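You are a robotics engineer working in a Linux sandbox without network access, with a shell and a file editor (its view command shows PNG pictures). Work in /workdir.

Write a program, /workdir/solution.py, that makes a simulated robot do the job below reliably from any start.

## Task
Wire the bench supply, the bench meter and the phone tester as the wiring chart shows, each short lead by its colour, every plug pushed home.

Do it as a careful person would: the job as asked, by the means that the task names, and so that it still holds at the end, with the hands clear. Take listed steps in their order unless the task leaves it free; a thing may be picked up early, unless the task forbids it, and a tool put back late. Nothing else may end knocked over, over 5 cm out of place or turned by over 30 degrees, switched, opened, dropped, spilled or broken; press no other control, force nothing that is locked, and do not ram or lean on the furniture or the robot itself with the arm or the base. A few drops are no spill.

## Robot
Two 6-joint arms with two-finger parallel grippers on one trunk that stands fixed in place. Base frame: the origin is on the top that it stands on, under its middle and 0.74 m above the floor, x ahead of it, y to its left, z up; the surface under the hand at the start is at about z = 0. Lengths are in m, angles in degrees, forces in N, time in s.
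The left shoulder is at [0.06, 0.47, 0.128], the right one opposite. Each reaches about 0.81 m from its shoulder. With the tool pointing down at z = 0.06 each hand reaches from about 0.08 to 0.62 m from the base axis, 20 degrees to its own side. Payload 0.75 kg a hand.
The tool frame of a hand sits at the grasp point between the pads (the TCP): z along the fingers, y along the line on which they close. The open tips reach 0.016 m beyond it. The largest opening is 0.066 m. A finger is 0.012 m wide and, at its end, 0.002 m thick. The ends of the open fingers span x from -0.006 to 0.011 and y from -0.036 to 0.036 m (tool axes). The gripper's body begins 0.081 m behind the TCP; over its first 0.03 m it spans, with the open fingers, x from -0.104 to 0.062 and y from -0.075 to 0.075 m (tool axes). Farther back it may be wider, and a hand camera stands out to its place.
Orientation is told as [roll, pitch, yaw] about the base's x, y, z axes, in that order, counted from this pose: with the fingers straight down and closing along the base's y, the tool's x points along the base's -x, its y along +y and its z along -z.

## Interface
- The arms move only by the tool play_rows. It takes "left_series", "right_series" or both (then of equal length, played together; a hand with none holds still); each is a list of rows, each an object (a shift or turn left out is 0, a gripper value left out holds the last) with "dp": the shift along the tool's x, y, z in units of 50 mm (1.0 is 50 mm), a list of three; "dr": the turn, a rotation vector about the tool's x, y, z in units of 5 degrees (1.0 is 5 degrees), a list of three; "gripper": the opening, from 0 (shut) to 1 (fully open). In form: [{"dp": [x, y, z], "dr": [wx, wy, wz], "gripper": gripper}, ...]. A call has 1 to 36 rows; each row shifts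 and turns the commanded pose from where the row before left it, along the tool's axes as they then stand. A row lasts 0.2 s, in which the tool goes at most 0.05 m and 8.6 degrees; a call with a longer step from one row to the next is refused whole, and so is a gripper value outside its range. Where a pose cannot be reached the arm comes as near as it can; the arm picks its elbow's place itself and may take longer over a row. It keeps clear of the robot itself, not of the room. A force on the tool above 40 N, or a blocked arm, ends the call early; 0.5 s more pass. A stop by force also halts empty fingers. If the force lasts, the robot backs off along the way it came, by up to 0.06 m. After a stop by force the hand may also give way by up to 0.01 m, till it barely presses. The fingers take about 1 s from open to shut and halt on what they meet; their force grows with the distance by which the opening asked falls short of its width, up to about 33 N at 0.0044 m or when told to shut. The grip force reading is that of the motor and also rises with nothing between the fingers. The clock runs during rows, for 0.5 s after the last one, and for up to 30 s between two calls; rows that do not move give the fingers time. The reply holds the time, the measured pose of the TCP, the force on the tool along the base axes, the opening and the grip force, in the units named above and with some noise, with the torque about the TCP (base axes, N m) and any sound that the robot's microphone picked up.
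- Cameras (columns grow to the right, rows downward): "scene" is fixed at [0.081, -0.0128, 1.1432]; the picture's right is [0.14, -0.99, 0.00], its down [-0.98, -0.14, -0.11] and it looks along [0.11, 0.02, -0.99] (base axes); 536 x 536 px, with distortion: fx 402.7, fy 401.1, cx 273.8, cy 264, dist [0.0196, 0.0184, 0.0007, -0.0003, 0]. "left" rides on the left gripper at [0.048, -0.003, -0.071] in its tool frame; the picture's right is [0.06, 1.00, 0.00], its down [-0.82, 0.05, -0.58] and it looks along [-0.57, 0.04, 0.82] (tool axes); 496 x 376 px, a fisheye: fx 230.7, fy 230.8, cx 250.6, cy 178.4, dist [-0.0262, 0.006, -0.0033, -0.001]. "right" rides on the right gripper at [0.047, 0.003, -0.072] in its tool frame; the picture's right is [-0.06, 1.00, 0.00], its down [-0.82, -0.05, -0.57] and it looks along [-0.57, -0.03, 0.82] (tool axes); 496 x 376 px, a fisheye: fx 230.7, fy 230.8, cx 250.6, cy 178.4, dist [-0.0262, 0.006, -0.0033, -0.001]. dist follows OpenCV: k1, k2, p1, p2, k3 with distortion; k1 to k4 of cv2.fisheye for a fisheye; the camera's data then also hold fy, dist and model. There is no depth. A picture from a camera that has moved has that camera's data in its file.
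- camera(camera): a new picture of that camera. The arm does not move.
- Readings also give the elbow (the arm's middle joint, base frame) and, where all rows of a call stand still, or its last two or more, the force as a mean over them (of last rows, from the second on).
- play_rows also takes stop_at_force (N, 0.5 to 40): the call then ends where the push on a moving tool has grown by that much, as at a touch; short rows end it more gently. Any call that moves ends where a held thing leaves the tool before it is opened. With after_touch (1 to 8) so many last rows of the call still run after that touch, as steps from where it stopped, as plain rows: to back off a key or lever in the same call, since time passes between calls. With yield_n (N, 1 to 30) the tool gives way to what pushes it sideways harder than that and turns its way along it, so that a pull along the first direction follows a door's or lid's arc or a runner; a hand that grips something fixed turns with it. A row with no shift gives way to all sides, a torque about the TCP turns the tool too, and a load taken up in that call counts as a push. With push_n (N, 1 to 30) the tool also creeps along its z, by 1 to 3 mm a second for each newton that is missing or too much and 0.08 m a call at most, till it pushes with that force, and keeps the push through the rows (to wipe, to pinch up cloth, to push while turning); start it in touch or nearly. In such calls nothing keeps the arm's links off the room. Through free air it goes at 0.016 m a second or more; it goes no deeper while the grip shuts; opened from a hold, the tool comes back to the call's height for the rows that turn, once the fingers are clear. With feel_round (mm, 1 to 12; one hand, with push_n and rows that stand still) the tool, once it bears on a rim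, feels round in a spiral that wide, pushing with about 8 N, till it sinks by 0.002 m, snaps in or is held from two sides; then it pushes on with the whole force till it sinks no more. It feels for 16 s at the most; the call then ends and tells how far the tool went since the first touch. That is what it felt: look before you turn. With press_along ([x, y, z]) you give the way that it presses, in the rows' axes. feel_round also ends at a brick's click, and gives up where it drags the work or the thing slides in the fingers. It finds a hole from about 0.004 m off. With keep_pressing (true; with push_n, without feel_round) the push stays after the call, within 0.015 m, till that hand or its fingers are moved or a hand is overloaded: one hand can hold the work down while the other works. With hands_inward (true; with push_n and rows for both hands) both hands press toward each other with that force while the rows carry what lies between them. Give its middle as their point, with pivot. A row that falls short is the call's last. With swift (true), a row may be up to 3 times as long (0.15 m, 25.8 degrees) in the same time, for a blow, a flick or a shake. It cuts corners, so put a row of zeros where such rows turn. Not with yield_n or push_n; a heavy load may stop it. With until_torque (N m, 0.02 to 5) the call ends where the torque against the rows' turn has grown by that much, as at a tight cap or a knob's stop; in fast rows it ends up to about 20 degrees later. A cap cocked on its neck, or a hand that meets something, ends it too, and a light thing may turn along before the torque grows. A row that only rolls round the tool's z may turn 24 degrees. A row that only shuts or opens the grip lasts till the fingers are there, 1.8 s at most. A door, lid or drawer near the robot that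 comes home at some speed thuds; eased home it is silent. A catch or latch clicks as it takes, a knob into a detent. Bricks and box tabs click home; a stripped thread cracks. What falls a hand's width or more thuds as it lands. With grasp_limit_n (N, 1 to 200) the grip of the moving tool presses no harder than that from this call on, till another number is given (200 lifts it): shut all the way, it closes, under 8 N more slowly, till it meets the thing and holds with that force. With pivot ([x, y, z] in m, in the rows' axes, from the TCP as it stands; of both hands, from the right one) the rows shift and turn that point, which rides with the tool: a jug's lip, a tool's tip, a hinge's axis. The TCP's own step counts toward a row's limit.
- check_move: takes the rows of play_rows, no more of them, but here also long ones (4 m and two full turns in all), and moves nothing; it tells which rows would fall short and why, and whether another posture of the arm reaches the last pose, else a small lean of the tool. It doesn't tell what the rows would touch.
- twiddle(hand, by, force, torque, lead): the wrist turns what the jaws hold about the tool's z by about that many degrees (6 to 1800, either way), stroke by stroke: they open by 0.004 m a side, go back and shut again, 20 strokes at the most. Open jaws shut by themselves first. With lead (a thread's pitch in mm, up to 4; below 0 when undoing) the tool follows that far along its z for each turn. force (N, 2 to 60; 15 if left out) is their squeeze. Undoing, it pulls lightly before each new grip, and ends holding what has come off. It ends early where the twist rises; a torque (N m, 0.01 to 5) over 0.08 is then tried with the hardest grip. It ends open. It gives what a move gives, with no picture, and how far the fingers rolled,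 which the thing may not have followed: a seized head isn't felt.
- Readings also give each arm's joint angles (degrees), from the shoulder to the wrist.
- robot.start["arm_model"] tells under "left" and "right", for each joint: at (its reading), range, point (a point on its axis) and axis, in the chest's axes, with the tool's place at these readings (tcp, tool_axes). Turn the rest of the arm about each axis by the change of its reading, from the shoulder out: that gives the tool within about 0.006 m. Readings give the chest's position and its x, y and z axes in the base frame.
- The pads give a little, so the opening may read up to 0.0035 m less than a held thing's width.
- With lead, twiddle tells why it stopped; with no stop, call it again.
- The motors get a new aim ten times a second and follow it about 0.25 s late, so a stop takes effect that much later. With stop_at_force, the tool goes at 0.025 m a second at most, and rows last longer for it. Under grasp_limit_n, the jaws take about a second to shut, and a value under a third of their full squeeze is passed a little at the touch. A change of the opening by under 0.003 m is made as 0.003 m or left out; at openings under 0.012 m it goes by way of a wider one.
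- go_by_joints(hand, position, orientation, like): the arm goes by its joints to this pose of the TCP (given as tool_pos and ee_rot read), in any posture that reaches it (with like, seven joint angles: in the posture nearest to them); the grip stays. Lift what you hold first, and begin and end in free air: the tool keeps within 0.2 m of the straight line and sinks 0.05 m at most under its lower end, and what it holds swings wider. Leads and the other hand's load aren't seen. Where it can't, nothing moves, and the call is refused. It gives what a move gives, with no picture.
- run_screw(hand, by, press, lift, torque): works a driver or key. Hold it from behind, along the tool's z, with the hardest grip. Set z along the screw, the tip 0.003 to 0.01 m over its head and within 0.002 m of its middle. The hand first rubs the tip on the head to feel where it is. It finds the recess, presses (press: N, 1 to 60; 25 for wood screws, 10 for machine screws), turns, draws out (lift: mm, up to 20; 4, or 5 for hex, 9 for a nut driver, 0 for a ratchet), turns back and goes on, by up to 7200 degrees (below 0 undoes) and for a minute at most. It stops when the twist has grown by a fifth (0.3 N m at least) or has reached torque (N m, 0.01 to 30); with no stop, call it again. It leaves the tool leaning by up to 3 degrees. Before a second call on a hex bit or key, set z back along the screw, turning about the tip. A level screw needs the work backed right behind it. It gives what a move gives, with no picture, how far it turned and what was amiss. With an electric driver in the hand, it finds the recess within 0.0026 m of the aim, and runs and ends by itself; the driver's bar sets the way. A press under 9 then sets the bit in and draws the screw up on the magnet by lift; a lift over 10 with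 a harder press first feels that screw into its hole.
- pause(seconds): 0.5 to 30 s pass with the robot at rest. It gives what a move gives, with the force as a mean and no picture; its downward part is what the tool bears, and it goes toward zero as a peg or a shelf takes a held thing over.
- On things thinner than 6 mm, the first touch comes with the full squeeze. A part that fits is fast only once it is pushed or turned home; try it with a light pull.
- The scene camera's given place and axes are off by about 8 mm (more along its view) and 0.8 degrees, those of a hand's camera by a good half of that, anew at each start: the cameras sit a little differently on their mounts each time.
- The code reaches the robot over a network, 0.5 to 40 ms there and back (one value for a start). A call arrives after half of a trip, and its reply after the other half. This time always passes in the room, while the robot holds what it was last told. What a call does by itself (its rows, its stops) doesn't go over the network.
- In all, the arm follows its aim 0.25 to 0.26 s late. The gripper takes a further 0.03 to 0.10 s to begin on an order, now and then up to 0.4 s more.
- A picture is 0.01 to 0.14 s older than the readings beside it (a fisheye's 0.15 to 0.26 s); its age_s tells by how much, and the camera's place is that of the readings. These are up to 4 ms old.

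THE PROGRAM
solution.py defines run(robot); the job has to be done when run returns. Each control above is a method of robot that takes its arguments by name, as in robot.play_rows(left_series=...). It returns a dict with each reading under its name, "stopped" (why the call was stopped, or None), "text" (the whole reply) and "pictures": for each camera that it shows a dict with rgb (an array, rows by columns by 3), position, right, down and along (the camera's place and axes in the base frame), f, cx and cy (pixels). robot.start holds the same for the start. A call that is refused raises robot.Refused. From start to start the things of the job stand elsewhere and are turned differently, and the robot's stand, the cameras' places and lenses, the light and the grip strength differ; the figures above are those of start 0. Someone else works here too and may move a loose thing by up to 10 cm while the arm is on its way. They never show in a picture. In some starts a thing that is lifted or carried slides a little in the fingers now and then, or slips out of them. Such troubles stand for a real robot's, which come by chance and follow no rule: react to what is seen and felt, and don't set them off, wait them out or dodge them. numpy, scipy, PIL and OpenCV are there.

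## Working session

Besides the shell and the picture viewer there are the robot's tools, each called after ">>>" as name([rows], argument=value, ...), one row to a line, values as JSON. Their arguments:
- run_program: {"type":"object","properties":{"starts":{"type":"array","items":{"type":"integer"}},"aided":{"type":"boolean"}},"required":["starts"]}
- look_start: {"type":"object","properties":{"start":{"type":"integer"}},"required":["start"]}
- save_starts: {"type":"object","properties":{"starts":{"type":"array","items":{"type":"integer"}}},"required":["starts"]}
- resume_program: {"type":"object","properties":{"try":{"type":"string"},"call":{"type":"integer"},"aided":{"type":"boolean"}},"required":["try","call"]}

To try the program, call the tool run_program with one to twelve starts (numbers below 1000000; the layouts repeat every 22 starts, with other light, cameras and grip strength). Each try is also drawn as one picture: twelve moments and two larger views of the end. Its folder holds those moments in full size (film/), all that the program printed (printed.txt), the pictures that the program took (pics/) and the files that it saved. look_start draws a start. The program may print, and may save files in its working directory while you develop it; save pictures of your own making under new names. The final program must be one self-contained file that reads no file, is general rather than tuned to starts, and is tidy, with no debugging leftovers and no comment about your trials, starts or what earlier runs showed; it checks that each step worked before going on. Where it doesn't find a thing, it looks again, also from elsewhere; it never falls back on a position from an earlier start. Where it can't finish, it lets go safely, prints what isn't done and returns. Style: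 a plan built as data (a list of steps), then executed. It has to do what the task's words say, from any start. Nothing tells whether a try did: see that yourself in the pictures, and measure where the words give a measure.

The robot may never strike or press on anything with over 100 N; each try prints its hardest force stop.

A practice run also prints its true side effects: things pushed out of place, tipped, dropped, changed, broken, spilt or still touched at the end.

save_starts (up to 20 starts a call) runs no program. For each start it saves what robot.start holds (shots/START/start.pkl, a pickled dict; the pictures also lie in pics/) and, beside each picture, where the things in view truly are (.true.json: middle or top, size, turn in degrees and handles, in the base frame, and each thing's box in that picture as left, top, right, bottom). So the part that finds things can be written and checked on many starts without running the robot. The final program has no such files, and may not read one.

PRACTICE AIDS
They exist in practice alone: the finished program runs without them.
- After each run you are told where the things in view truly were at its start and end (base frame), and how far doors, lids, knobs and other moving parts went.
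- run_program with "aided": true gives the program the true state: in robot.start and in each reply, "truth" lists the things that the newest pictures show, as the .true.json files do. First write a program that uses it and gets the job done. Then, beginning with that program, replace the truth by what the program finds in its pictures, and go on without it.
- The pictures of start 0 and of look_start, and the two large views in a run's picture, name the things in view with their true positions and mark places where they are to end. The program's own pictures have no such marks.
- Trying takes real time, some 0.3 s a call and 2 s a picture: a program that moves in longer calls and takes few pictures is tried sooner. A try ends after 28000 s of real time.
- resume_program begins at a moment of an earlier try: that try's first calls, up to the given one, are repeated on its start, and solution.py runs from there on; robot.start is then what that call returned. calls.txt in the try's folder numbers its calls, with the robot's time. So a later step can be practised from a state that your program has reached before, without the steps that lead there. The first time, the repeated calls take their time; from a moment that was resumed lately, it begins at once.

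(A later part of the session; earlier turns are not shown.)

```bash
cd /workdir && sed -n 400,790p src/d_job.py
```

```text
            goal = self.stretched(upright, shifts[0])
            return [goal.shifted(shift) for shift in shifts]

        spot = self.free_spot(end, area, margin, way_down, length)
        self.grasp(pose, opening)
        dbg("width", self.arm.width)
        if self.arm.width > 5 * MM:
            raise Trouble(f"the fingers did not get the {end.colour} wire alone")
        self.forget(end.colour, end.plug)
        raised, drawn = pose.shifted(Z * 0.008), pose.shifted(Z * 0.012 - frame.R[:, 0] * 0.045)
        way = [raised, drawn] if self.feasible(drawn, opening) else [raised]
        self.arm.move(*way, self.tethered(end.colour, way[-1].shifted(Z * (0.04 + length)), length), speed=0.05)
        self.carry_to(end.colour, spot, [self.tethered(end.colour, pose, length) for pose in way_down(spot)])

    def forget(self, colour, plug):
        self.last_seen[colour] = sorted(self.last_seen[colour], key=lambda seen: np.linalg.norm(seen.p - plug.p))[1:]

    def anchors(self, colour):
        """Where this lead's wire hangs from the sockets that it sits in."""
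        return [self.socket_frame(socket)(-0.06 * X) for socket in self.plugged.intersection(WIRING_CHART[colour])]

    def tethered(self, colour, pose, spent):
        """This pose of the hand, brought so near that this lead, less so much wire, does not tug at its socket."""
        for anchor in self.anchors(colour):
            reach, way = WIRE_LENGTH - spent - 0.04, pose(GRIP_POINT) - anchor
            rise = min(way[2], 0.75 * reach)
            share = min(1.0, np.sqrt(reach ** 2 - rise ** 2) / np.linalg.norm(way[:2]))
            pose = pose.shifted(np.r_[share * way[:2], rise] - way)
        return pose

    def free_spot(self, end, area, margin, way_down, spent=0.0):
        """A pose on free bench for this end's plug, this far off this area if can be, that the hand has a way to."""
        root, spots = end.wire[-1].p, []
        span = np.linalg.norm(end.plug.p - root)
        for anchor in self.anchors(end.colour):
            root = anchor * [1, 1, 0] - 0.18 * X
        for point in self.row_middle() + lattice(np.arange(-0.24, -0.04, 0.012), np.arange(-0.31, 0.31, 0.012), [0]):
            trailing = np.arctan2(*(point - root)[1::-1])
            effort = 1.5 * np.linalg.norm(point - end.plug.p) + 3 * max(0, span - np.linalg.norm(point - root))
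            for yaw in np.arange(-80, 81, 20) * DEG:
                spot = flat_pose(*point[:2], yaw, FLAT)
                inside = sum(weight * max(0, margin + depth_in(area, spot(along * X)))
                             for weight, along in [(12, -0.015), (4, -0.08)])
                spots.append((effort + inside + 0.15 * abs(yaw - trailing) + 0.03 * abs(yaw), spot))

        def allowed(pose):
            tug = pose.p - self.tethered(end.colour, pose, spent).p
            return np.linalg.norm(tug[:2]) < 1 * MM and self.feasible(pose, 0.022)

        def cheapest(options):
            for _, spot in sorted(options, key=lambda option: option[0]):
                if self.feasible(hand_over(mid_body(spot), heading(spot), 0), 0.026, 0.012):
                    if all(map(allowed, way_down(spot))):
                        return spot
            raise Trouble(f"there is no free spot for the {end.colour} plug")

        view = self.look_down_on(mid_body(cheapest(spots)) - 0.02 * X, 0.16) or end.view
        mask = np.where(view.blind(), 0, clutter(view, COLOURS, plug_solids(end.plug), sharpen=1) - np.float32(0.03))
        around = lattice(np.arange(-40, 19, 2), np.arange(-18, 19, 2), [-3, 8]) * MM
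        spots = sorted(spots, key=lambda option: option[0])[:4000]
        strays = [0.03 + sample(mask, view.pixels(spot(around))[None]).mean() for _, spot in spots]
        spot = cheapest([(cost + 1.5 * np.sqrt(max(stray, 0)), spot) for (cost, spot), stray in zip(spots, strays)])
        dbg("spot", end.colour, end.plug.p[:2].round(3), round(heading(end.plug) / DEG), "to", spot.p[:2].round(3), round(heading(spot) / DEG))
        return spot

    # -------- picking a plug up

    def find_grip(self, end, tolerated):
        """A grip on this end's plug with no more than so much stray lead in the fingers' way, or None."""
        plug, views = self.examine(end.colour, end.plug)
        if plug is None:
            return None
        masks = [(view, np.maximum(clutter(view, set(COLOURS) - {end.colour}, self.cases()),
                                   clutter(view, [end.colour], self.cases() + plug_solids(plug)))) for view in views]
        spans = [(22, 0), (19, 2), (19, -2), (15.5, 0)]
        pitch = np.clip(np.arcsin(plug.R[2, 0]), -10 * DEG, 10 * DEG)
        for number, (lean, flip) in enumerate([(LEAN + pitch, 0), (0, 0), (0, np.pi), (LEAN, np.pi)]):
            options = []
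            for behind, (opening, aside) in itertools.product((14, 11.5, 17, 20), spans):
                point = plug(np.array([-behind, aside, 0]) * MM)
                pose = hand_over(point, heading(plug) + flip, max(1 * MM, point[2] - 5 * MM), lean)
                if all(self.feasible(pose.shifted(Z * rise), opening * MM, 2.5 * MM) for rise in (0, 0.06)):
                    stray = obstruction(masks, flat_pose(*point[:2], heading(plug)), opening * MM)
                    options.append((stray + 0.3 * abs(behind - 14) + 0.2 * (22 - opening), pose, opening * MM))
            cost, pose, opening = min(options, key=lambda option: option[0], default=(np.inf, None, None))
            dbg("grips", number, round(cost, 1))
            if cost < tolerated:
                return Grip(end.colour, plug, pose, opening, number == 0)
        return None

    def grasp(self, pose, opening):
        """Come down to this pose from above and shut the fingers."""
        self.travel(pose.shifted(Z * 0.036), opening)
        self.arm.grip(opening)
        self.arm.move(pose.shifted(Z * 0.013), speed=0.04)
        self.arm.settle(pose.shifted(Z * 0.013), within=(1, 1, 2), tries=3)
        self.arm.move(pose, speed=0.03)
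        if self.arm.force[2] < BEARING_FORCE:
            self.arm.settle(pose, within=(1, 1, 0.6))
        dbg("grasp", mmdeg(pose.way_to(self.arm.pose)), self.arm.force[2])
        if self.arm.force[2] >= BEARING_FORCE:
            self.arm.relax()
        self.arm.grip(0.0)

    def pick_up(self, grip):
        self.grasp(grip.pose, grip.opening)
        self.hold(grip.colour, grip.plug)
        self.forget(grip.colour, grip.plug)
        # Drawn back a little, the pin comes out from under any lead that lies across it.
        raised = self.arm.pose.shifted(Z * 0.008)
        drawn = raised.shifted(Z * 0.004 - levelled(grip.plug, 0).R[:, 0] * 0.028)
        way = [raised, drawn] if self.feasible(drawn, self.arm.width) else [raised]
        self.arm.move(*way, way[-1].shifted(Z * (CARRY_HEIGHT - way[-1](self.held.p)[2])), speed=0.05)

    def fetch(self, socket):
        """Pick up a loose plug for this socket, laying it elsewhere first where it cannot be gripped as it lies."""
        colour = COLOUR_AT[socket]
        partner, = set(WIRING_CHART[colour]) - {socket}
        side = np.sign(self.socket_frame(socket).p[1] - self.socket_frame(partner).p[1])
        for moves in range(5):
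            ends = self.unpin(colour)
            leftward = sum(end.plug.R[:, 1] for end in ends)
            end = max(ends, key=lambda end: side * end.plug(-0.04 * X) @ leftward)
            grip = self.find_grip(end, 8 + 4 * moves)
            if grip and grip.ready:
                self.pick_up(grip)
                return self.view_held()
            self.free_end(end, grip)
        raise Trouble(f"the {colour} plug does not come clear")

    def hold(self, colour, plug):
        """Check that the fingers have shut on this plug alone, and note how it lies in them."""
        if not 9.3 * MM < self.arm.width < 11.5 * MM:
            raise Trouble(f"the fingers shut to {self.arm.width / MM:.1f} mm, which is not the plug alone")
        self.held = self.gripped = between_pads(self.arm.pose.inverse() @ plug)
        self.held_colour = colour

    def view_held(self):
        """Look at the plug in the fingers and note how it lies there; gives the view."""
        view, colour = self.eye.look(), self.held_colour
        expected = view.tool @ self.gripped
        guesses = [expected @ MID_BODY @ Pose(turn(Y * pitch * DEG)) @ MID_BODY.inverse() for pitch in (0, -12, 12)]
        plug, share = max((fit_plug([view], colour, guess, expected, spread_of(2, 0.7, 0.15, 1.5, 10, 1), (8, 5, 3, 2))
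                           for guess in guesses), key=lambda fit: fit[1])
        slide = Pose().way_to(expected.inverse() @ plug)
        dbg("held", round(share, 2), mmdeg(slide), dbg_plug(self, colour, plug))
        # A black plug's outline does not show where it borders on the black fingers.
        if share < (0.42 if colour == "black" else 0.6) or self.arm.width < 9 * MM:
            raise Trouble(f"the {colour} plug is not seen in the fingers as it was gripped")
        self.held = view.tool.inverse() @ plug
        if abs(slide[0]) > 2.5 * MM or abs(slide[4]) > 5.5 * DEG:
            raise Trouble(f"the {colour} plug has slid in the fingers")
        return view

    # -------- plugging in

    def pin_at(self, frame, depth):
        """The tool's pose that has the held plug in line with this socket frame, its pin so deep inside."""
        return frame @ Pose(p=(depth - PIN) * X) @ self.held.inverse()

    def pin_tip(self, frame):
        return (frame.inverse() @ self.arm.pose @ self.held)(PIN * X)

    def sight(self, frame, sure=Z):
        """With the plug before a socket, see both; gives the socket's frame, kept as it is along the sure direction."""
        view = self.view_held()
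        pixel = ring_pixel(view, frame, 0.4, plug_solids(view.tool @ self.held))
        if pixel is None:
            raise Trouble("the socket is not where it was")
        point = view.on_plane(pixel, frame.p, sure)
        dbg("ring", (frame.inverse()(point) / MM).round(1))
        return Pose(frame.R, point)

    def carry_across(self, goal):
        """Carry the held plug to this pose; a lead's first end goes high over plugged leads, to lay its wire on top."""
        start = self.arm.pose
        left, right = max(start.p[1], goal.p[1]), min(start.p[1], goal.p[1])
        passed = sum(right < self.socket_frame(socket).p[1] < left for socket in self.plugged)
        if passed > 1 and not self.anchors(self.held_colour):
            midway = self.arm.route(goal, 2)[0]
            for height in (0.21, 0.18, 0.15):
                way = [self.stretched(Pose(pose.R, (*pose.p[:2], height))) for pose in (start, midway)]
                if all(self.feasible(pose, self.arm.width) for pose in way):
                    dbg("high", height)
                    self.arm.move(*way, speed=0.08)
                    break
        self.travel(goal, speed=0.08)

    def stand_before(self, frame):
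        self.arm.move(self.pin_at(frame, -0.016), speed=0.05)
        self.arm.get_in_step()
        self.arm.settle(self.pin_at(frame, -0.016), self.held(PIN * X), (3, 1, 1.5), 3)

    def touch_front(self, frame):
        """Touch the flat beside this socket with the pin, as one view does not tell its distance; gives its frame."""
        beside = frame @ Pose(p=6 * MM * Y)
        self.arm.move(self.pin_at(beside, -0.008), self.pin_at(beside, -0.002), speed=0.025)
        depth, stalls = self.pin_tip(frame)[0], 0
        while stalls < 2:
            self.arm.press(self.pin_at(beside, depth), self.held(PIN * X), frame.R[:, 0] * (6 if stalls else 3.5))
            depth, before = self.pin_tip(frame)[0], depth
            dbg("probe", (self.pin_tip(frame) / MM).round(1), (self.arm.force @ frame.R).round())
            stalls = stalls + 1 if depth - before < 0.6 * MM else 0
            if depth > 9 * MM:
                raise Trouble("the pin does not meet the instrument where it was seen")
        frame = frame @ Pose(p=depth * X)
        self.stand_before(frame)
        return self.sight(frame, frame.R[:, 0])

    def enter(self, socket):
        """Bring the held plug to this socket and set its pin into the hole."""
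        frame = self.socket_frame(socket)
        self.carry_across(self.pin_at(frame, -0.03).shifted(Z * (CARRY_HEIGHT - SOCKET_HEIGHT)))
        self.stand_before(frame)
        frame = self.touch_front(self.sight(frame))
        for aside, up in [(0, 0), (0, 0.8), (0, -0.8), (0.9, 0), (-0.9, 0), (0, 1.7), (0, -1.7)]:
            aim, tip = frame @ Pose(p=(0, aside * MM, (up + 0.2) * MM)), self.held(PIN * X)
            if not self.fits(frame):
                raise Trouble("the plug lies badly in the fingers")
            self.arm.move(self.pin_at(aim, -2.5 * MM), speed=0.025)
            for _ in range(2):
                self.arm.settle(self.pin_at(aim, -1.5 * MM), tip, (0.9, 0.35, 0.35), 8)
                dbg("settled", (self.pin_tip(frame) / MM).round(1))
                self.arm.settle(self.pin_at(aim, 2 * MM), tip, (1.2, 0.4, 0.4), 5)
                dbg("touch", (self.pin_tip(frame) / MM).round(1))
                if self.feel_in(frame):
                    return
            self.stand_before(frame)
            frame = self.sight(frame)
        raise Trouble("the pin does not find the hole")

    def feel_in(self, frame):
        """Press the pin on, harder only while it is deeper than the flat of the socket allows; tells if it went in."""
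        for force, wiggle, needed in [(3, 0, -9), (6, 0, 1.2), (8, 2, 1.6), (10, 3, 2.0), (12, 3, 9)]:
            self.arm.press(self.arm.pose, self.held(PIN * X), frame.R[:, 0] * force, wiggle * DEG)
            depth = self.pin_tip(frame)[0] / MM
            dbg("try", force, (self.pin_tip(frame) / MM).round(1))
            if depth > 2.5 + 0.04 * force:
                return True
            if depth < needed:
                return False

    def fits(self, frame):
        """Whether the fingers stay off the instrument's front when the held plug is home."""
        points = (frame.inverse() @ self.pin_at(frame, PIN))(hand_points(self.arm.width))
        return points[points[:, 2] < CASE[2] - SOCKET_HEIGHT, 0].max() < -1 * MM

    def push_home(self, socket):
        """Push straight, ever harder and at last with a wiggle, till the plug has snapped in and goes no further."""
        line = levelled(self.arm.pose @ self.held, self.arm.pose(self.held(PIN * X))[2])
        force, spare, patience, stalls, strained = 5.0, np.inf, 10, 0, 0
        self.plugged.add(socket)
        self.pushes[socket] += 1
        for _ in range(70):
            before = self.arm.pose(self.held.p)
            wiggle = min(1.5 + 0.5 * stalls, 3) * DEG if stalls and (force > 13 or spare < 1) else 0
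            self.arm.press(line @ self.held.inverse(), self.held(PIN / 2 * X), line.R[:, 0] * force, wiggle)
            plug = self.arm.pose @ self.held
            way = Pose().way_to(line.inverse() @ plug)
            dbg("push", round(force, 1), round(wiggle / DEG, 1), mmdeg(Pose().way_to(self.socket_frame(socket).inverse() @ plug)), (self.arm.force @ line.R).round(), self.arm.heard)
            line = line @ flat_pose(way[0], 0.4 * way[1], 0.8 * (way[5] - np.clip(way[5], -0.5 * DEG, 0.3 * DEG)))
            advance = (plug.p - before) @ line.R[:, 0]
            stalls = stalls + 1 if advance < 0.5 * MM and (stalls or force > 11 or spare < 1) else 0
            strained += force > 19
            if "snap" in self.arm.heard:
                self.snapped.add(socket)
                patience, stalls, strained = 1, 0, 4
            if stalls > patience or strained > 8:
                break
            # The force reading includes the joints' friction, and has to stay under the arm's own stop.
            highest = min(31.5 + 0.7 * stalls, 34 + self.pushes[socket], 38)
            spare = 0.5 * (highest - np.linalg.norm(self.arm.force))
            force = np.clip(force + np.clip(min(2 - advance / MM, spare), -1.5, 2), 4, 26)
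        self.arm.press(line @ self.held.inverse(), self.held.p, line.R[:, 0] * force)
        plug = self.arm.pose @ self.held
        self.fronts[socket[0]] = levelled(plug, SOCKET_HEIGHT) @ Pose(p=-socket_point(*socket))
        self.let_go()

    def regrip(self, colour, plug):
        """Take hold of a plug that sits partly in its socket."""
        point = plug(-15 * MM * X)
        self.grasp(hand_over(point, heading(plug), point[2] - 5.5 * MM), 20 * MM)
        self.hold(colour, plug)

    def let_go(self):
        """Stop pressing, open the fingers a little and lift them clear."""
        self.arm.relax()
        self.arm.grip(max(self.arm.width, 20 * MM))
        self.held = None
        pose = self.arm.pose
        self.arm.move(pose.shifted(Z * max(0.005, 0.085 - pose.p[2]) + pose.R[:, 0] * [0.006, 0.006, 0]), speed=0.05)

    def recover(self):
        """Lay down what is held, unless it sits in a socket, and free the hand."""
        if self.held is not None:
            tips = [self.pin_tip(self.socket_frame(socket)) for socket in self.plugged]
            if not any(tip[0] > 6 * MM and abs(tip[1]) < 0.03 and abs(tip[2]) < 5 * MM for tip in tips):
                self.lay_down()
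        self.let_go()

    def lay_down(self):
        pose = self.arm.pose
        nearest = min(front.p[0] for front in self.fronts.values())
        pose = pose.shifted(X * min(0, nearest - 0.1 - pose.p[0]))
        lowest = pose(np.vstack([self.held(PLUG_PARTS[0]), self.held(PIN * X), LOWEST_TIP]))[:, 2].min()
        self.arm.move(pose, pose.shifted(Z * (2.5 * MM - lowest)), speed=0.05)
        self.last_seen[self.held_colour].append(pose @ self.held)

    def needs_push(self, socket, plug):
        """Whether this plug stands out of its socket; a hair's gap or an unheard snap earns it a push to make sure."""
        gap = -self.socket_frame(socket).inverse()(plug.p)[0]
        if gap > 2 * MM:
            return True
        if self.doubts[socket] < int(gap > 1.2 * MM) + int(socket not in self.snapped):
            self.doubts[socket] += 1
            return True
        return False

    def connect(self, socket):
        """See to it that a plug of the right colour sits home in this socket."""
        for _ in range(5):
            plug = self.plug_in_socket(self.locate(socket[0]), socket)
            if plug is None:
                self.fetch(socket)
                self.enter(socket)
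            elif self.needs_push(socket, plug):
                self.regrip(COLOUR_AT[socket], plug)
            else:
                return
            self.push_home(socket)
        raise Trouble("the plug does not go home")

    def withdraw(self):
        self.travel(self.stretched(self.rest), FULL_OPENING)


# ---------------------------------------------------------------- the plan

# A step with no goal only makes the later ones easier.
Step = collections.namedtuple("Step", "goal action arguments tries")


def wiring_plan(job):
    """Sort the leads apart, plug in each one's end towards which it travels and then the other, and check all."""
    def plug_in(socket):
        return Step(f"{COLOUR_AT[socket]} plug home in {' '.join(socket)}", job.connect, (socket,), 8)

    waiting = list(WIRING_CHART)[1:]
    right = min(waiting, key=lambda colour: job.lies_at(colour)[1])
    left, far_left = (colour for colour in waiting if colour != right)
    plan = [Step(None, job.set_aside, place, 3) for place in [(far_left, 1, 0.055), (left, 1, 0), (right, -1, 0)]]
    for colour, sockets in WIRING_CHART.items():
        lies_at = job.lies_at(colour)[1]
        plan += map(plug_in, sorted(sockets, key=lambda socket: -abs(job.socket_frame(socket).p[1] - lies_at)))
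    return plan + [plug_in(socket) for socket in sorted(COLOUR_AT)]


def execute(job, plan, faults):
    """Do the steps in turn; gives the goals that were not reached in the end, with the reasons."""
    failed = {}
    for step in plan:
        for _ in range(step.tries):
            try:
                dbg("==", step.goal or step.arguments)
                step.action(*step.arguments)
                failed.pop(step.goal, None)
                break
            except faults as trouble:
                dbg("TROUBLE", trouble)
                failed[step.goal] = trouble
                for way_out in (job.recover, job.let_go):
                    with contextlib.suppress(*faults):
                        way_out()
                        break
    failed.pop(None, None)
    return failed


def run(robot):
    job, faults = Job(robot), (Trouble, robot.Refused)
    failed = execute(job, [Step("finding the instruments, and so all wiring", job.survey, (), 3)], faults)
    if not failed:
        execute(job, [Step(None, job.find_leads, (), 2)], faults)
        failed = execute(job, wiring_plan(job), faults)
    failed.update(execute(job, [Step("hand clear", job.withdraw, (), 3)], faults))
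    for goal, trouble in failed.items():
        print(f"Not done: {goal} ({trouble}).")
    if not failed:
        print("All four leads are wired as the chart shows, with every plug home.")
```

```bash
cd /workdir && head -5 runs/025_start132/calls.txt; grep -n -i "stop" runs/025_start132/calls.txt | head -20; ls runs/025_start132/pics | head -6; cat vw.py; cat src/dev.py; cat mk.sh; cat rs.py
```

```text
1 0.8 s go_by_joints
2 3.7 s play_rows
3 5.2 s play_rows
4 5.2 s camera
5 6.5 s go_by_joints
000_left.json
000_left.png
000_right.json
000_right.png
000_scene.json
000_scene.png
# python3 vw.py RUN START from to [cols] [scale]  | or list of calls with commas
from lib import *
n,st=int(sys.argv[1]),int(sys.argv[2]); L,V,T=replay(n,st)
if ',' in sys.argv[3]: ks=[int(k) for k in sys.argv[3].split(',') if k]; a=sys.argv[4:]
else: ks=[k for k in V if int(sys.argv[3])<=k<=int(sys.argv[4])]; a=sys.argv[5:]
cols=int(a[0]) if a else 3; z=float(a[1]) if len(a)>1 else 1
print([(k,V[k].tool.p.round(3).tolist()) for k in ks])
cv2.imwrite('v/o.png',grid([whole(V[k],k,z) for k in ks],cols))

# ---- dev
import pickle, time, traceback
np.set_printoptions(suppress=True,linewidth=200)
LOG=[]
class Rec:
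    def __init__(s,robot): s._r=robot; s.start=robot.start; s.Refused=robot.Refused; LOG.append(dict(name='start',r=robot.start)); s.truth=robot.start.get('truth')
    def __getattr__(s,n):
        def f(**k):
            if len(LOG)>MAXCALLS: raise RuntimeError('too many calls')
            r=getattr(s._r,n)(**k); LOG.append(dict(name=n,k=k,r=r))
            if n=='camera' and k['camera']=='right': s.truth=r.get('truth')
            if r.get('heard') not in (None,'snap'): dbg('HEARD',r['heard'])
            return r
        return f
MAXCALLS=1700
def tag(**k): LOG[-1].update(k)
def save(): pickle.dump(LOG,open('log.pkl','wb'))
_OUT=[];REC=[]
def dbg(*a):
    if a[0]=='==' and REC: REC[0].camera(camera='scene'); tag(step=str(a[1]))
    if not _OUT: _OUT.append(open('out.txt','w'))
    print(len(LOG)-1,' '.join(' '.join(str(x) for x in a).replace('np.float64','').replace('array','').split()).replace('[ ','[').replace(' ]',']'),file=_OUT[0],flush=True)
def dbg_cal(j): tag(cal=(j.arm.offset,j.eye.given_mount.way_to(j.eye.mount),{n:(*f.p[:2],heading(f)) for n,f in j.fronts.items()}),plugged=set(j.plugged))
def mmdeg(w): return (w/np.repeat([MM,DEG],3)).round(1)
def dbg_front(j,name):
    f=j.fronts[name]; dbg_cal(j); t=[u for u in j.arm.robot.truth or [] if name in u['name']]
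    dbg('front',name,(f(X*.0553)[:2]/MM).round(1),round(heading(f)/DEG,1),*([('true',t[0]['centre'][:2],t[0]['yaw']+90)] if t else []))
def dbg_plug(j,c,p):
    tag(plug=(c,p.R,p.p)); m=p(-.0105*X); t=[u for u in j.arm.robot.truth or [] if u['name']==c+' test plug']
    if not t: return ''
    u=min(t,key=lambda u:np.linalg.norm(m-u['centre'])); return 'err',((m-u['centre'])/MM).round(1),round(heading(p)/DEG-u['yaw']-90),round(np.arcsin(p.R[2,0])/DEG+90-u.get('tilt',90))
_run=run
def run(robot):
    t=time.time()
    try: REC.append(Rec(robot)); _run(REC[0])
    except Exception: dbg(traceback.format_exc())
    dbg('END real s',round(time.time()-t),'cpu',round(time.process_time())); save()
cd /workdir; cat src/[a-z]_*.py src/dev.py > solution.py; python3 -m py_compile solution.py
import sys,pickle,os
C=[]
for a in sys.argv[1:]:
    f,c=a.split('@'); L=pickle.load(open(f'/workdir/runs/{f}/log.pkl','rb')); c=int(c)
    while 'clock' not in L[c]['r']: c-=1
    C.append((f,c,L[c]['r']['clock']))
print(C); os.system('sh mk.sh; cat src/resume.py src/exp3.py >> solution.py'); open('solution.py','a').write(f'CASES={C}\n')
```

```bash
cd /workdir && cat src/b_eye.py
```

```text
# ---------------------------------------------------------------- pictures

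def ramp(value, start, end):
    return np.clip((value - start) / (end - start), 0, 1)


class View:
    """A picture of the hand's fisheye camera, with the arm's state when it was taken."""

    def __init__(self, picture, q, width):
        self.rgb = picture["rgb"].astype(np.float32)
        self.log = np.log(cv2.GaussianBlur(self.rgb, (0, 0), 0.7) + 6)
        self.focal = np.array([picture["f"], picture["fy"]])
        self.centre = np.array([picture["cx"], picture["cy"]])
        self.lens = np.r_[np.array(picture["dist"])[::-1], 1]
        self.q, self.width = q, width
        self.tool = self.pose = None

    def pixels(self, points):
        local = (np.asarray(points) - self.pose.p) @ self.pose.R
        radius = np.hypot(local[..., :1], local[..., 1:2]) + 1e-12
        angle = np.arctan2(radius, local[..., 2:])
        bent = angle * np.polyval(self.lens, np.minimum(angle, 1.4) ** 2)
        return self.centre + self.focal * local[..., :2] * bent / radius

    def rays(self, pixels):
        flat = (np.asarray(pixels, float) - self.centre) / self.focal
        angle = bent = np.linalg.norm(flat, axis=-1, keepdims=True)
        for _ in range(8):
            angle = bent / np.polyval(self.lens, angle ** 2)
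        return np.concatenate([unit(flat) * np.sin(angle), np.cos(angle)], -1) @ self.pose.R.T

    def on_plane(self, pixel, point, normal):
        ray = self.rays(pixel)
        return self.pose.p + ray * ((point - self.pose.p) @ normal) / (ray @ normal)

    def likeness(self, colour, sharpen=0.0):
        """From 0 to 1, how much each pixel has this colour; sharpening brings out thin wires."""
        log = self.log + sharpen * (self.log - cv2.GaussianBlur(self.log, (0, 0), 3))
        r, g, b = np.moveaxis(log, 2, 0)
        if colour == "red":
            return ramp(r - g, 0.4, 0.7) * ramp(g - b, 0.6, 0.4)
        if colour == "yellow":
            return ramp(g - b, 0.5, 0.8) * ramp(r - g, 0.6, 0.4)
        if colour == "blue":
            return ramp(b - r, 0.35, 0.6) * ramp(b - g, 0.1, 0.25)
        if colour == "green":
            return ramp(g - r, 0.15, 0.35) * ramp(g - b, 0.0, 0.15)
        bright = log.max(2)
        around = cv2.morphologyEx(cv2.blur(bright, (5, 5)), cv2.MORPH_CLOSE, np.ones((61, 61), np.uint8))
        return ramp(around - bright, 0.5, 0.85) * ramp(np.ptp(log, axis=2), 0.65, 0.45)

    def covered(self, solids):
        """Mask of the pixels on which these convex solids, given by their corners, lie."""
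        mask = np.zeros(self.rgb.shape[:2], np.uint8)
        for corners in solids:
            points = np.vstack([corners, (corners[:, None] + corners[None]).reshape(-1, 3) / 2])
            cv2.fillConvexPoly(mask, cv2.convexHull(self.pixels(points).round().astype(np.int32)), 1)
        return mask > 0

    def blind(self):
        """Mask of the fingers and of the dark border round the fisheye's circle."""
        rows, columns = np.indices(self.rgb.shape[:2])
        border = np.hypot(columns - self.centre[0], rows - self.centre[1]) > 1.03 * self.focal[0]
        return border | self.covered([self.tool(part) for part in finger_parts(self.width)])

    def passed_over(self, solids=()):
        return ndimage.binary_dilation(self.blind() | self.covered(solids), iterations=3)


def sample(image, pixels, smooth=cv2.INTER_LINEAR):
    pixels = np.asarray(pixels, np.float32)
    return cv2.remap(image, pixels[..., 0], pixels[..., 1], smooth)


def finger_parts(width):
    """Convex pieces of both fingers, in tool axes."""
    pieces = ([(16, -3, 9, 0, 2.5), (-38, -23, 19, 6, 27)],
              [(-38, -23, 19, 6, 27), (-44, -25, 26, 6.5, 28)],
              [(-44, -25, 26, 6.5, 28), (-58, -30, 26, 7.5, 30)])
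    return [np.array([(x * MM, side * (width / 2 + y * MM), z * MM)
                      for z, front, rear, inner, outer in piece for x in (front, rear) for y in (inner, outer)])
            for side in (-1, 1) for piece in pieces]


def fingertip_pixels(views):
    """The corners of the open fingertips in tool axes, and where the pictures show them."""
    view, zoom, found = views[-1], 4, []
    bright = np.percentile([v.rgb.max(2) for v in views], 70, axis=0).astype(np.float32)
    for side in (-1, 1):
        corner = np.array([8.2, side * 33.3, 15.5]) * MM
        guess = view.pixels(view.tool(corner))
        left, top = guess.astype(int) - 32
        patch = cv2.resize(bright[top:top + 64, left:left + 64], None, fx=zoom, fy=zoom, interpolation=cv2.INTER_CUBIC)
        labels, count = ndimage.label(patch < np.percentile(patch, [5, 75]).mean())
        if count:
            rows, columns = np.nonzero(labels == np.bincount(labels[labels > 0]).argmax())
            points = (np.c_[columns, rows] + 0.5) / zoom - 0.5 + [left, top]
            reach = points @ unit(view.pixels(view.tool(corner + np.array([1.5, -side, 0]) * MM)) - guess)
            tip = points[reach > reach.max() - 0.4].mean(0)
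            if np.abs(tip - guess).max() < 28:
                found.append((corner, tip))
    return found


# ---------------------------------------------------------------- instruments
# An instrument's frame lies at the foot of its front's middle: x into the case, y left, z up.

SOCKETS = {
    "meter": {"A": (20 * MM, "red"), "COM": (-20 * MM, "black")},
    "supply": {"+": (35 * MM, "red"), "-": (0.0, "black"), "ID": (-35 * MM, "blue")},
    "tester": {"+": (35 * MM, "red"), "-": (0.0, "black"), "ID": (-35 * MM, "blue")},
}
SOCKET_HEIGHT = 31.5 * MM
CASE = np.array([110, 116, 80]) * MM
HEIGHTS = {"meter": 80 * MM, "supply": 80 * MM, "tester": 93 * MM}
CASE_CORNERS = np.array([(x, y, z) for x in (0, 1) for y in (-0.5, 0.5) for z in (0, 1)]) * CASE


def flat_pose(x, y, yaw, z=0.0):
    return Pose(turn(Z * yaw), (x, y, z))


def heading(pose):
    return np.arctan2(pose.R[1, 0], pose.R[0, 0])


def socket_point(instrument, label):
    return np.array([0, SOCKETS[instrument][label][0], SOCKET_HEIGHT])


def circle(angles):
    return np.stack([0 * angles, np.cos(angles), np.sin(angles)], -1)


def find_instruments(view):
    """Rough frames of the instruments whose rows of socket rings this view shows from above."""
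    cell = 1.5 * MM
    xs = view.pose.p[0] + np.arange(0.07, 0.32, cell)
    ys = view.pose.p[1] + np.arange(-0.25, 0.25, cell)
    grid = np.stack(np.broadcast_arrays(xs[:, None], ys[None], SOCKET_HEIGHT), -1)
    image = np.dstack([view.likeness(c) for c in ("red", "blue", "yellow", "green")]
                      + [view.log[..., 0], view.log.max(2), ~view.blind()]).astype(np.float32)
    red, blue, yellow, green, redness, bright, free = range(7)
    # Only the upper part of a ring counts, since a plug hides the rest.
    ways = circle(np.linspace(-20, 200, 8) * DEG)
    inner, outer = (np.array([sample(image, view.pixels(grid + way * radius)) for way in ways])
                    for radius in (5.7 * MM, 11.8 * MM))
    seen = inner[..., free] * outer[..., free] * (1 - outer[..., :green].max(-1))
    darker = ramp(outer[..., bright] - inner[..., bright], 0.1, 0.45) * (1 - inner[..., :yellow].max(-1))
    rings = {"red": np.maximum(inner[..., red], inner[..., yellow]), "blue": inner[..., blue],
             "black": np.maximum(darker, inner[..., yellow])}
    is_green = outer[..., green].mean(0)
    is_light = ramp(outer[..., bright].mean(0) - inner[..., redness].mean(0), -0.3, -0.1)
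    fronts = {"tester": is_green, "supply": (1 - is_green) * is_light, "meter": (1 - is_green) * (1 - is_light)}
    found = {}
    for name, sockets in SOCKETS.items():
        maps = [(offset, (rings[colour] * seen).mean(0) * (ramp(fronts[name], 0.2, 0.6) if colour == "red" else 1))
                for offset, colour in sockets.values()]
        best = 0.6
        for yaw in np.arange(-32, 33, 2) * DEG:
            across = np.array([-np.sin(yaw), np.cos(yaw)]) / cell
            score = np.prod([ndimage.shift(ring, -offset * across, order=1) for offset, ring in maps], 0)
            score = cv2.GaussianBlur(score ** (1 / len(maps)), (0, 0), 0.6)
            i, j = np.unravel_index(score.argmax(), score.shape)
            if score[i, j] > best:
                best, found[name] = score[i, j], flat_pose(xs[i], ys[j], yaw)
    # The meter's two rings look like the first two of a row of three.
    if "meter" in found and sum(np.linalg.norm(front.p - found["meter"].p) < 0.04 for front in found.values()) > 1:
        del found["meter"]
    return found


def ring_pixel(view, socket, share=0.7, solids=()):
    """The pixel of the middle of the ring near this socket frame, if that share of its rim is seen."""
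    hidden = (view.blind() | view.covered(solids)).astype(np.float32)
    vivid = view.rgb - 0.6 * view.rgb.mean(2, keepdims=True)
    for shift in (0 * Y, Y, -Y, Z, -Z):
        pixel = fit_ring(view, vivid, hidden, socket @ Pose(p=3 * MM * shift), share)
        if pixel is not None:
            return pixel
    return None


def fit_ring(view, image, hidden, socket, share):
    """Shift a circle, beginning at this socket frame, till the rim looks the same all round; gives its middle."""
    step, count = 0.25 * MM, 48
    ways = circle(np.arange(count) * 2 * np.pi / count)
    radii = 4 * MM + step * np.arange(37)
    terms, rays = np.c_[np.ones(count), ways[:, 1:]], np.arange(count)
    centre = socket.p
    for _ in range(4):
        pixels = view.pixels(centre + (ways[:, None] * radii[:, None]) @ socket.R.T)
        profiles = sample(image, pixels, cv2.INTER_CUBIC)
        free = sample(hidden, pixels)[:, 10:25].max(1) < 0.5
        if free.mean() < share:
            return None
        rim = np.median(profiles[free, 10:27], 0)
        misfit = np.stack([((profiles[:, k:k + 17] - rim) ** 2).mean((1, 2)) for k in range(21)], 1)
        k = misfit[:, 1:-1].argmin(1) + 1
        before, at, after = misfit[rays, k - 1], misfit[rays, k], misfit[rays, k + 1]
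        shifts = step * (k - 10 + np.clip(0.5 * (before - after) / np.maximum(before - 2 * at + after, 1e-9), -1, 1))
        weights = good = free * (at < 0.5 * rim.var(0).mean()) * 1.0
        for _ in range(3):
            fit = np.linalg.lstsq(terms * weights[:, None], shifts * weights, rcond=None)[0]
            left = np.abs(shifts - terms @ fit)
            weights = good / (1 + (left / (0.4 * MM)) ** 2)
        centre = centre + socket.R[:, 1:] @ fit[1:]
    return view.pixels(centre) if (good * (left < 0.7 * MM)).mean() >= share else None


class Eye:
    """The hand camera. It learns its mount and the arm's joint offsets from the socket rings."""

    def __init__(self, robot, arm):
        self.robot, self.arm = robot, arm
        picture = robot.start["pictures"][arm.side]
        axes = turn(turn_vector(np.stack([picture[name] for name in ("right", "down", "along")], 1)))
        self.mount = self.given_mount = arm.read_pose.inverse() @ Pose(axes, picture["position"])

    def place(self, view):
        view.tool = self.arm.chain(view.q + self.arm.offset)[0]
        view.pose = view.tool @ self.mount
        return view

    def look(self):
        picture = self.robot.camera(camera=self.arm.side)["pictures"][self.arm.side]
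        return self.place(View(picture, self.arm.q, self.arm.width))

    def calibrate(self, views, sightings, fronts):
        """Fit joint offsets, mount and instrument frames together; gives the frames and the misfit in pixels."""
        names, tips = list(fronts), fingertip_pixels(views)
        spread = np.r_[np.array([0.4, 0.5, 0.5, 1.5, 1.5, 3]) * DEG, [4 * MM] * 3, [0.8 * DEG] * 3]

        def misfit(x):
            self.arm.offset, self.mount = x[:6], self.given_mount.moved(x[6:12])
            frames = {name: flat_pose(*place) for name, place in zip(names, x[12:].reshape(-1, 3))}
            for view in views:
                self.place(view)
            rings = [view.pixels(frames[name](socket_point(name, label))) - pixel
                     for view, name, label, pixel in sightings]
            fingers = [views[0].pixels(views[0].tool(corner)) - pixel for corner, pixel in tips]
            return np.r_[np.ravel(rings) / 0.3, np.ravel(fingers) / 0.6, x[:12] / spread], frames, rings

        x = np.r_[self.arm.offset, self.given_mount.way_to(self.mount),
                  np.ravel([(*fronts[name].p[:2], heading(fronts[name])) for name in names])]
        x = least_squares(lambda x: misfit(x)[0], x, loss="soft_l1", f_scale=1.5, x_scale=0.01, max_nfev=40).x
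        _, frames, rings = misfit(x)
        return frames, np.median(np.linalg.norm(rings, axis=1))


def ring_sightings(view, fronts):
    found = [(view, name, label, ring_pixel(view, front @ Pose(p=socket_point(name, label))))
             for name, front in fronts.items() for label in SOCKETS[name]]
    return [sighting for sighting in found if sighting[3] is not None]
```

```bash
cd /workdir && cat > fp.py <<'EOF'
# python3 fp.py FOLDER t0 t1 [cols scale]: hand-camera pictures of a final-build run between two robot times
import sys,re,glob,json,cv2,numpy as np
f=sys.argv[1]; t0,t1=float(sys.argv[2]),float(sys.argv[3]); cols=int(sys.argv[4]) if len(sys.argv)>4 else 4; z=float(sys.argv[5]) if len(sys.argv)>5 else .7
C=[l.split() for l in open(f'runs/{f}/calls.txt')]
cam=[(int(c[0]),float(c[1])) for c in C if c[3].startswith('camera')]
P=sorted([p for p in glob.glob(f'runs/{f}/pics/*.png') if not p.split('/')[-1].startswith('000_')],key=lambda p:int(p.split('/')[-1].split('_')[0]))
print(len(cam),len(P),P[:3])
ims=[]
for (k,t),p in zip(cam,P):
    if t0<=t<=t1:
        im=cv2.resize(cv2.imread(p),None,fx=z,fy=z,interpolation=cv2.INTER_AREA); cv2.putText(im,f'{k} {t:.0f}s',(3,14),0,.5,(0,255,255),1); ims.append(im)
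while len(ims)%cols: ims.append(ims[0]*0)
cv2.imwrite('v/o.png',np.vstack([np.hstack(ims[i:i+cols]) for i in range(0,len(ims),cols)])); print(len(ims))
EOF
python3 fp.py 025_start132 760 1010 5 0.6; awk '{print $4,$5,$6,$7,$8}' runs/025_start132/calls.txt | sort | uniq -c
```

```text
937 937 ['runs/025_start132/pics/005_right.png', 'runs/025_start132/pics/010_right.png', 'runs/025_start132/pics/015_right.png']
35
    937 camera    
    985 go_by_joints    
   2598 play_rows    
```

View /workdir/v/o.png

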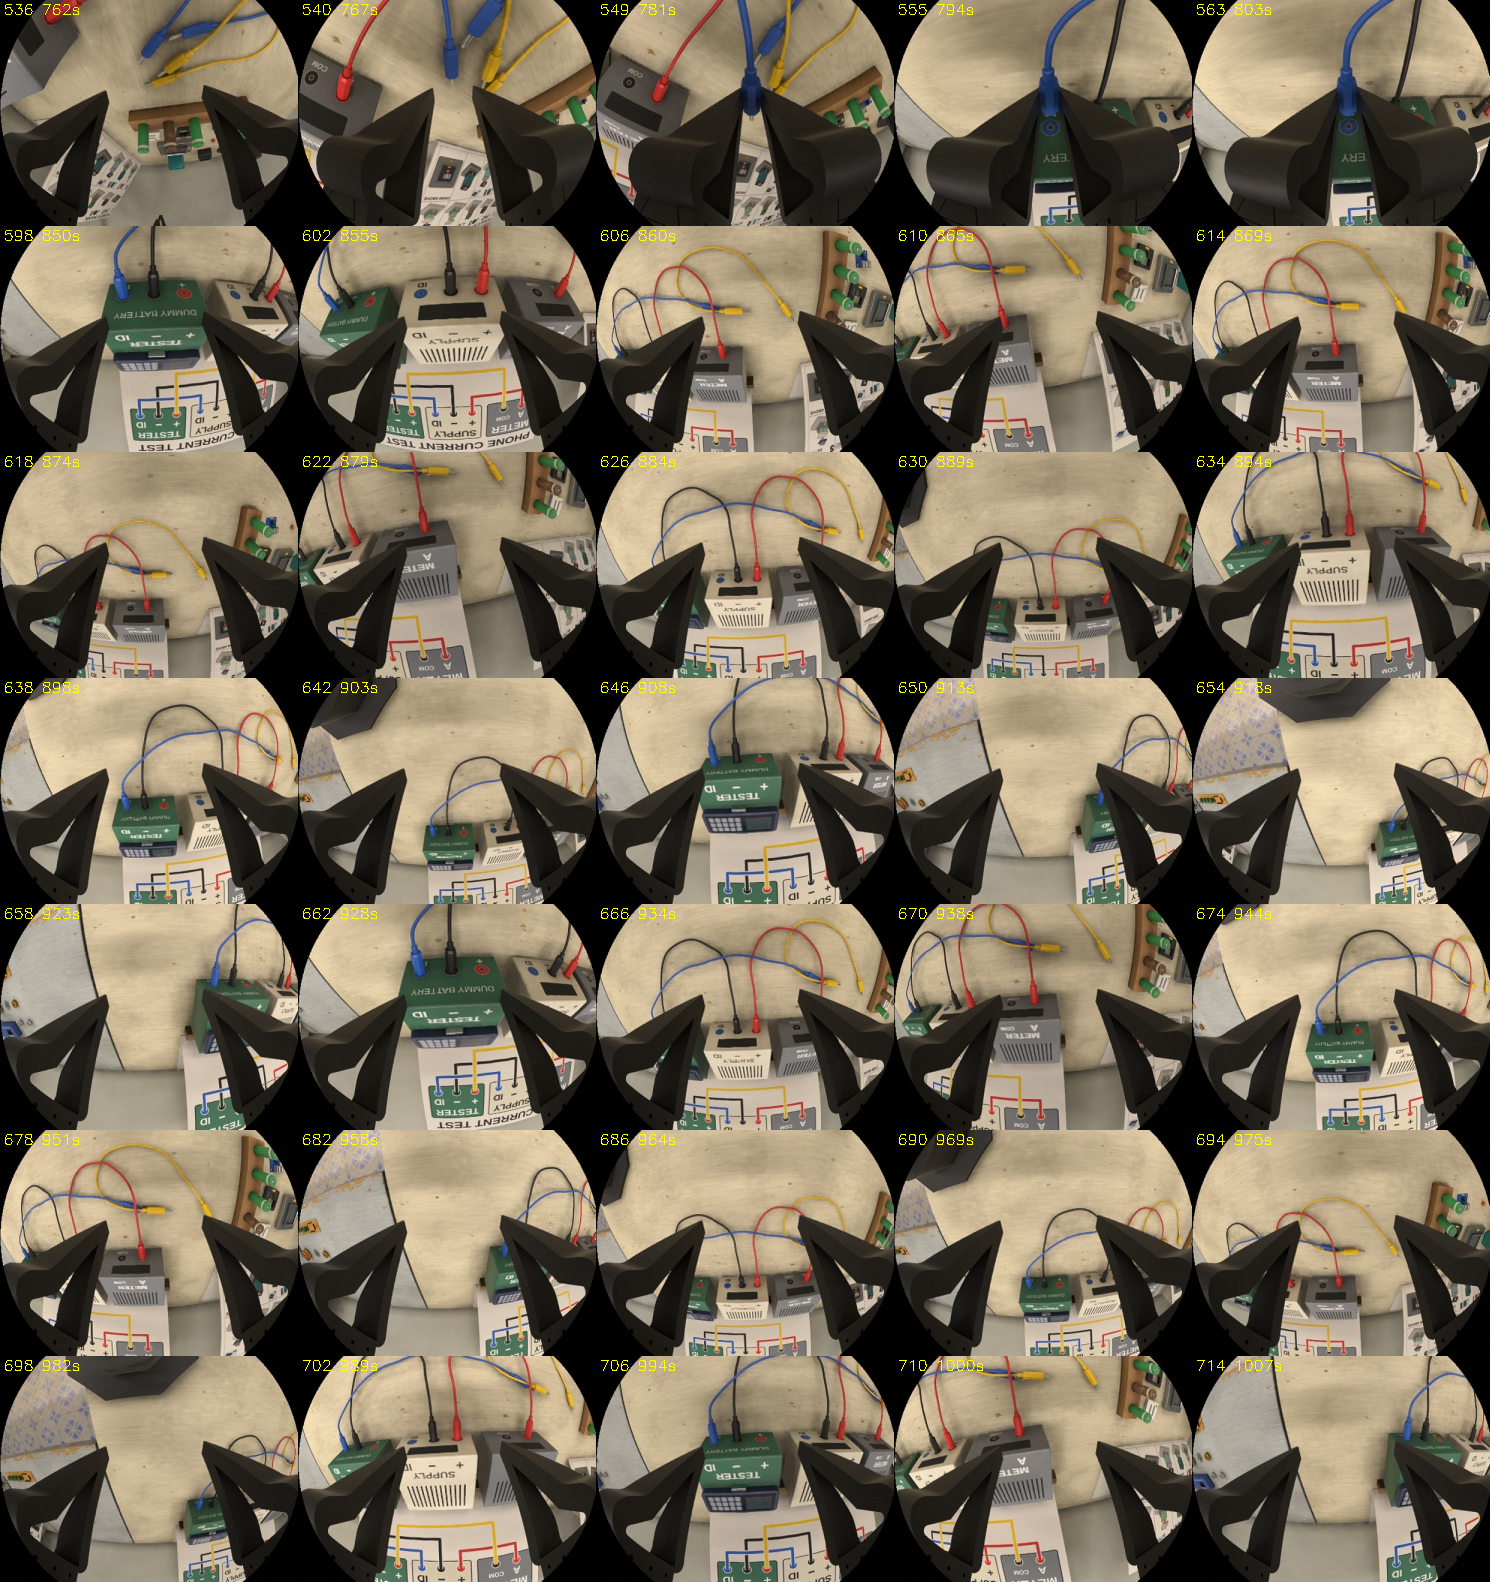

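```bash
cd /workdir && python3 fp.py 025_start132 1010 1290 6 0.5
```

```text
937 937 ['runs/025_start132/pics/005_right.png', 'runs/025_start132/pics/010_right.png', 'runs/025_start132/pics/015_right.png']
30
```

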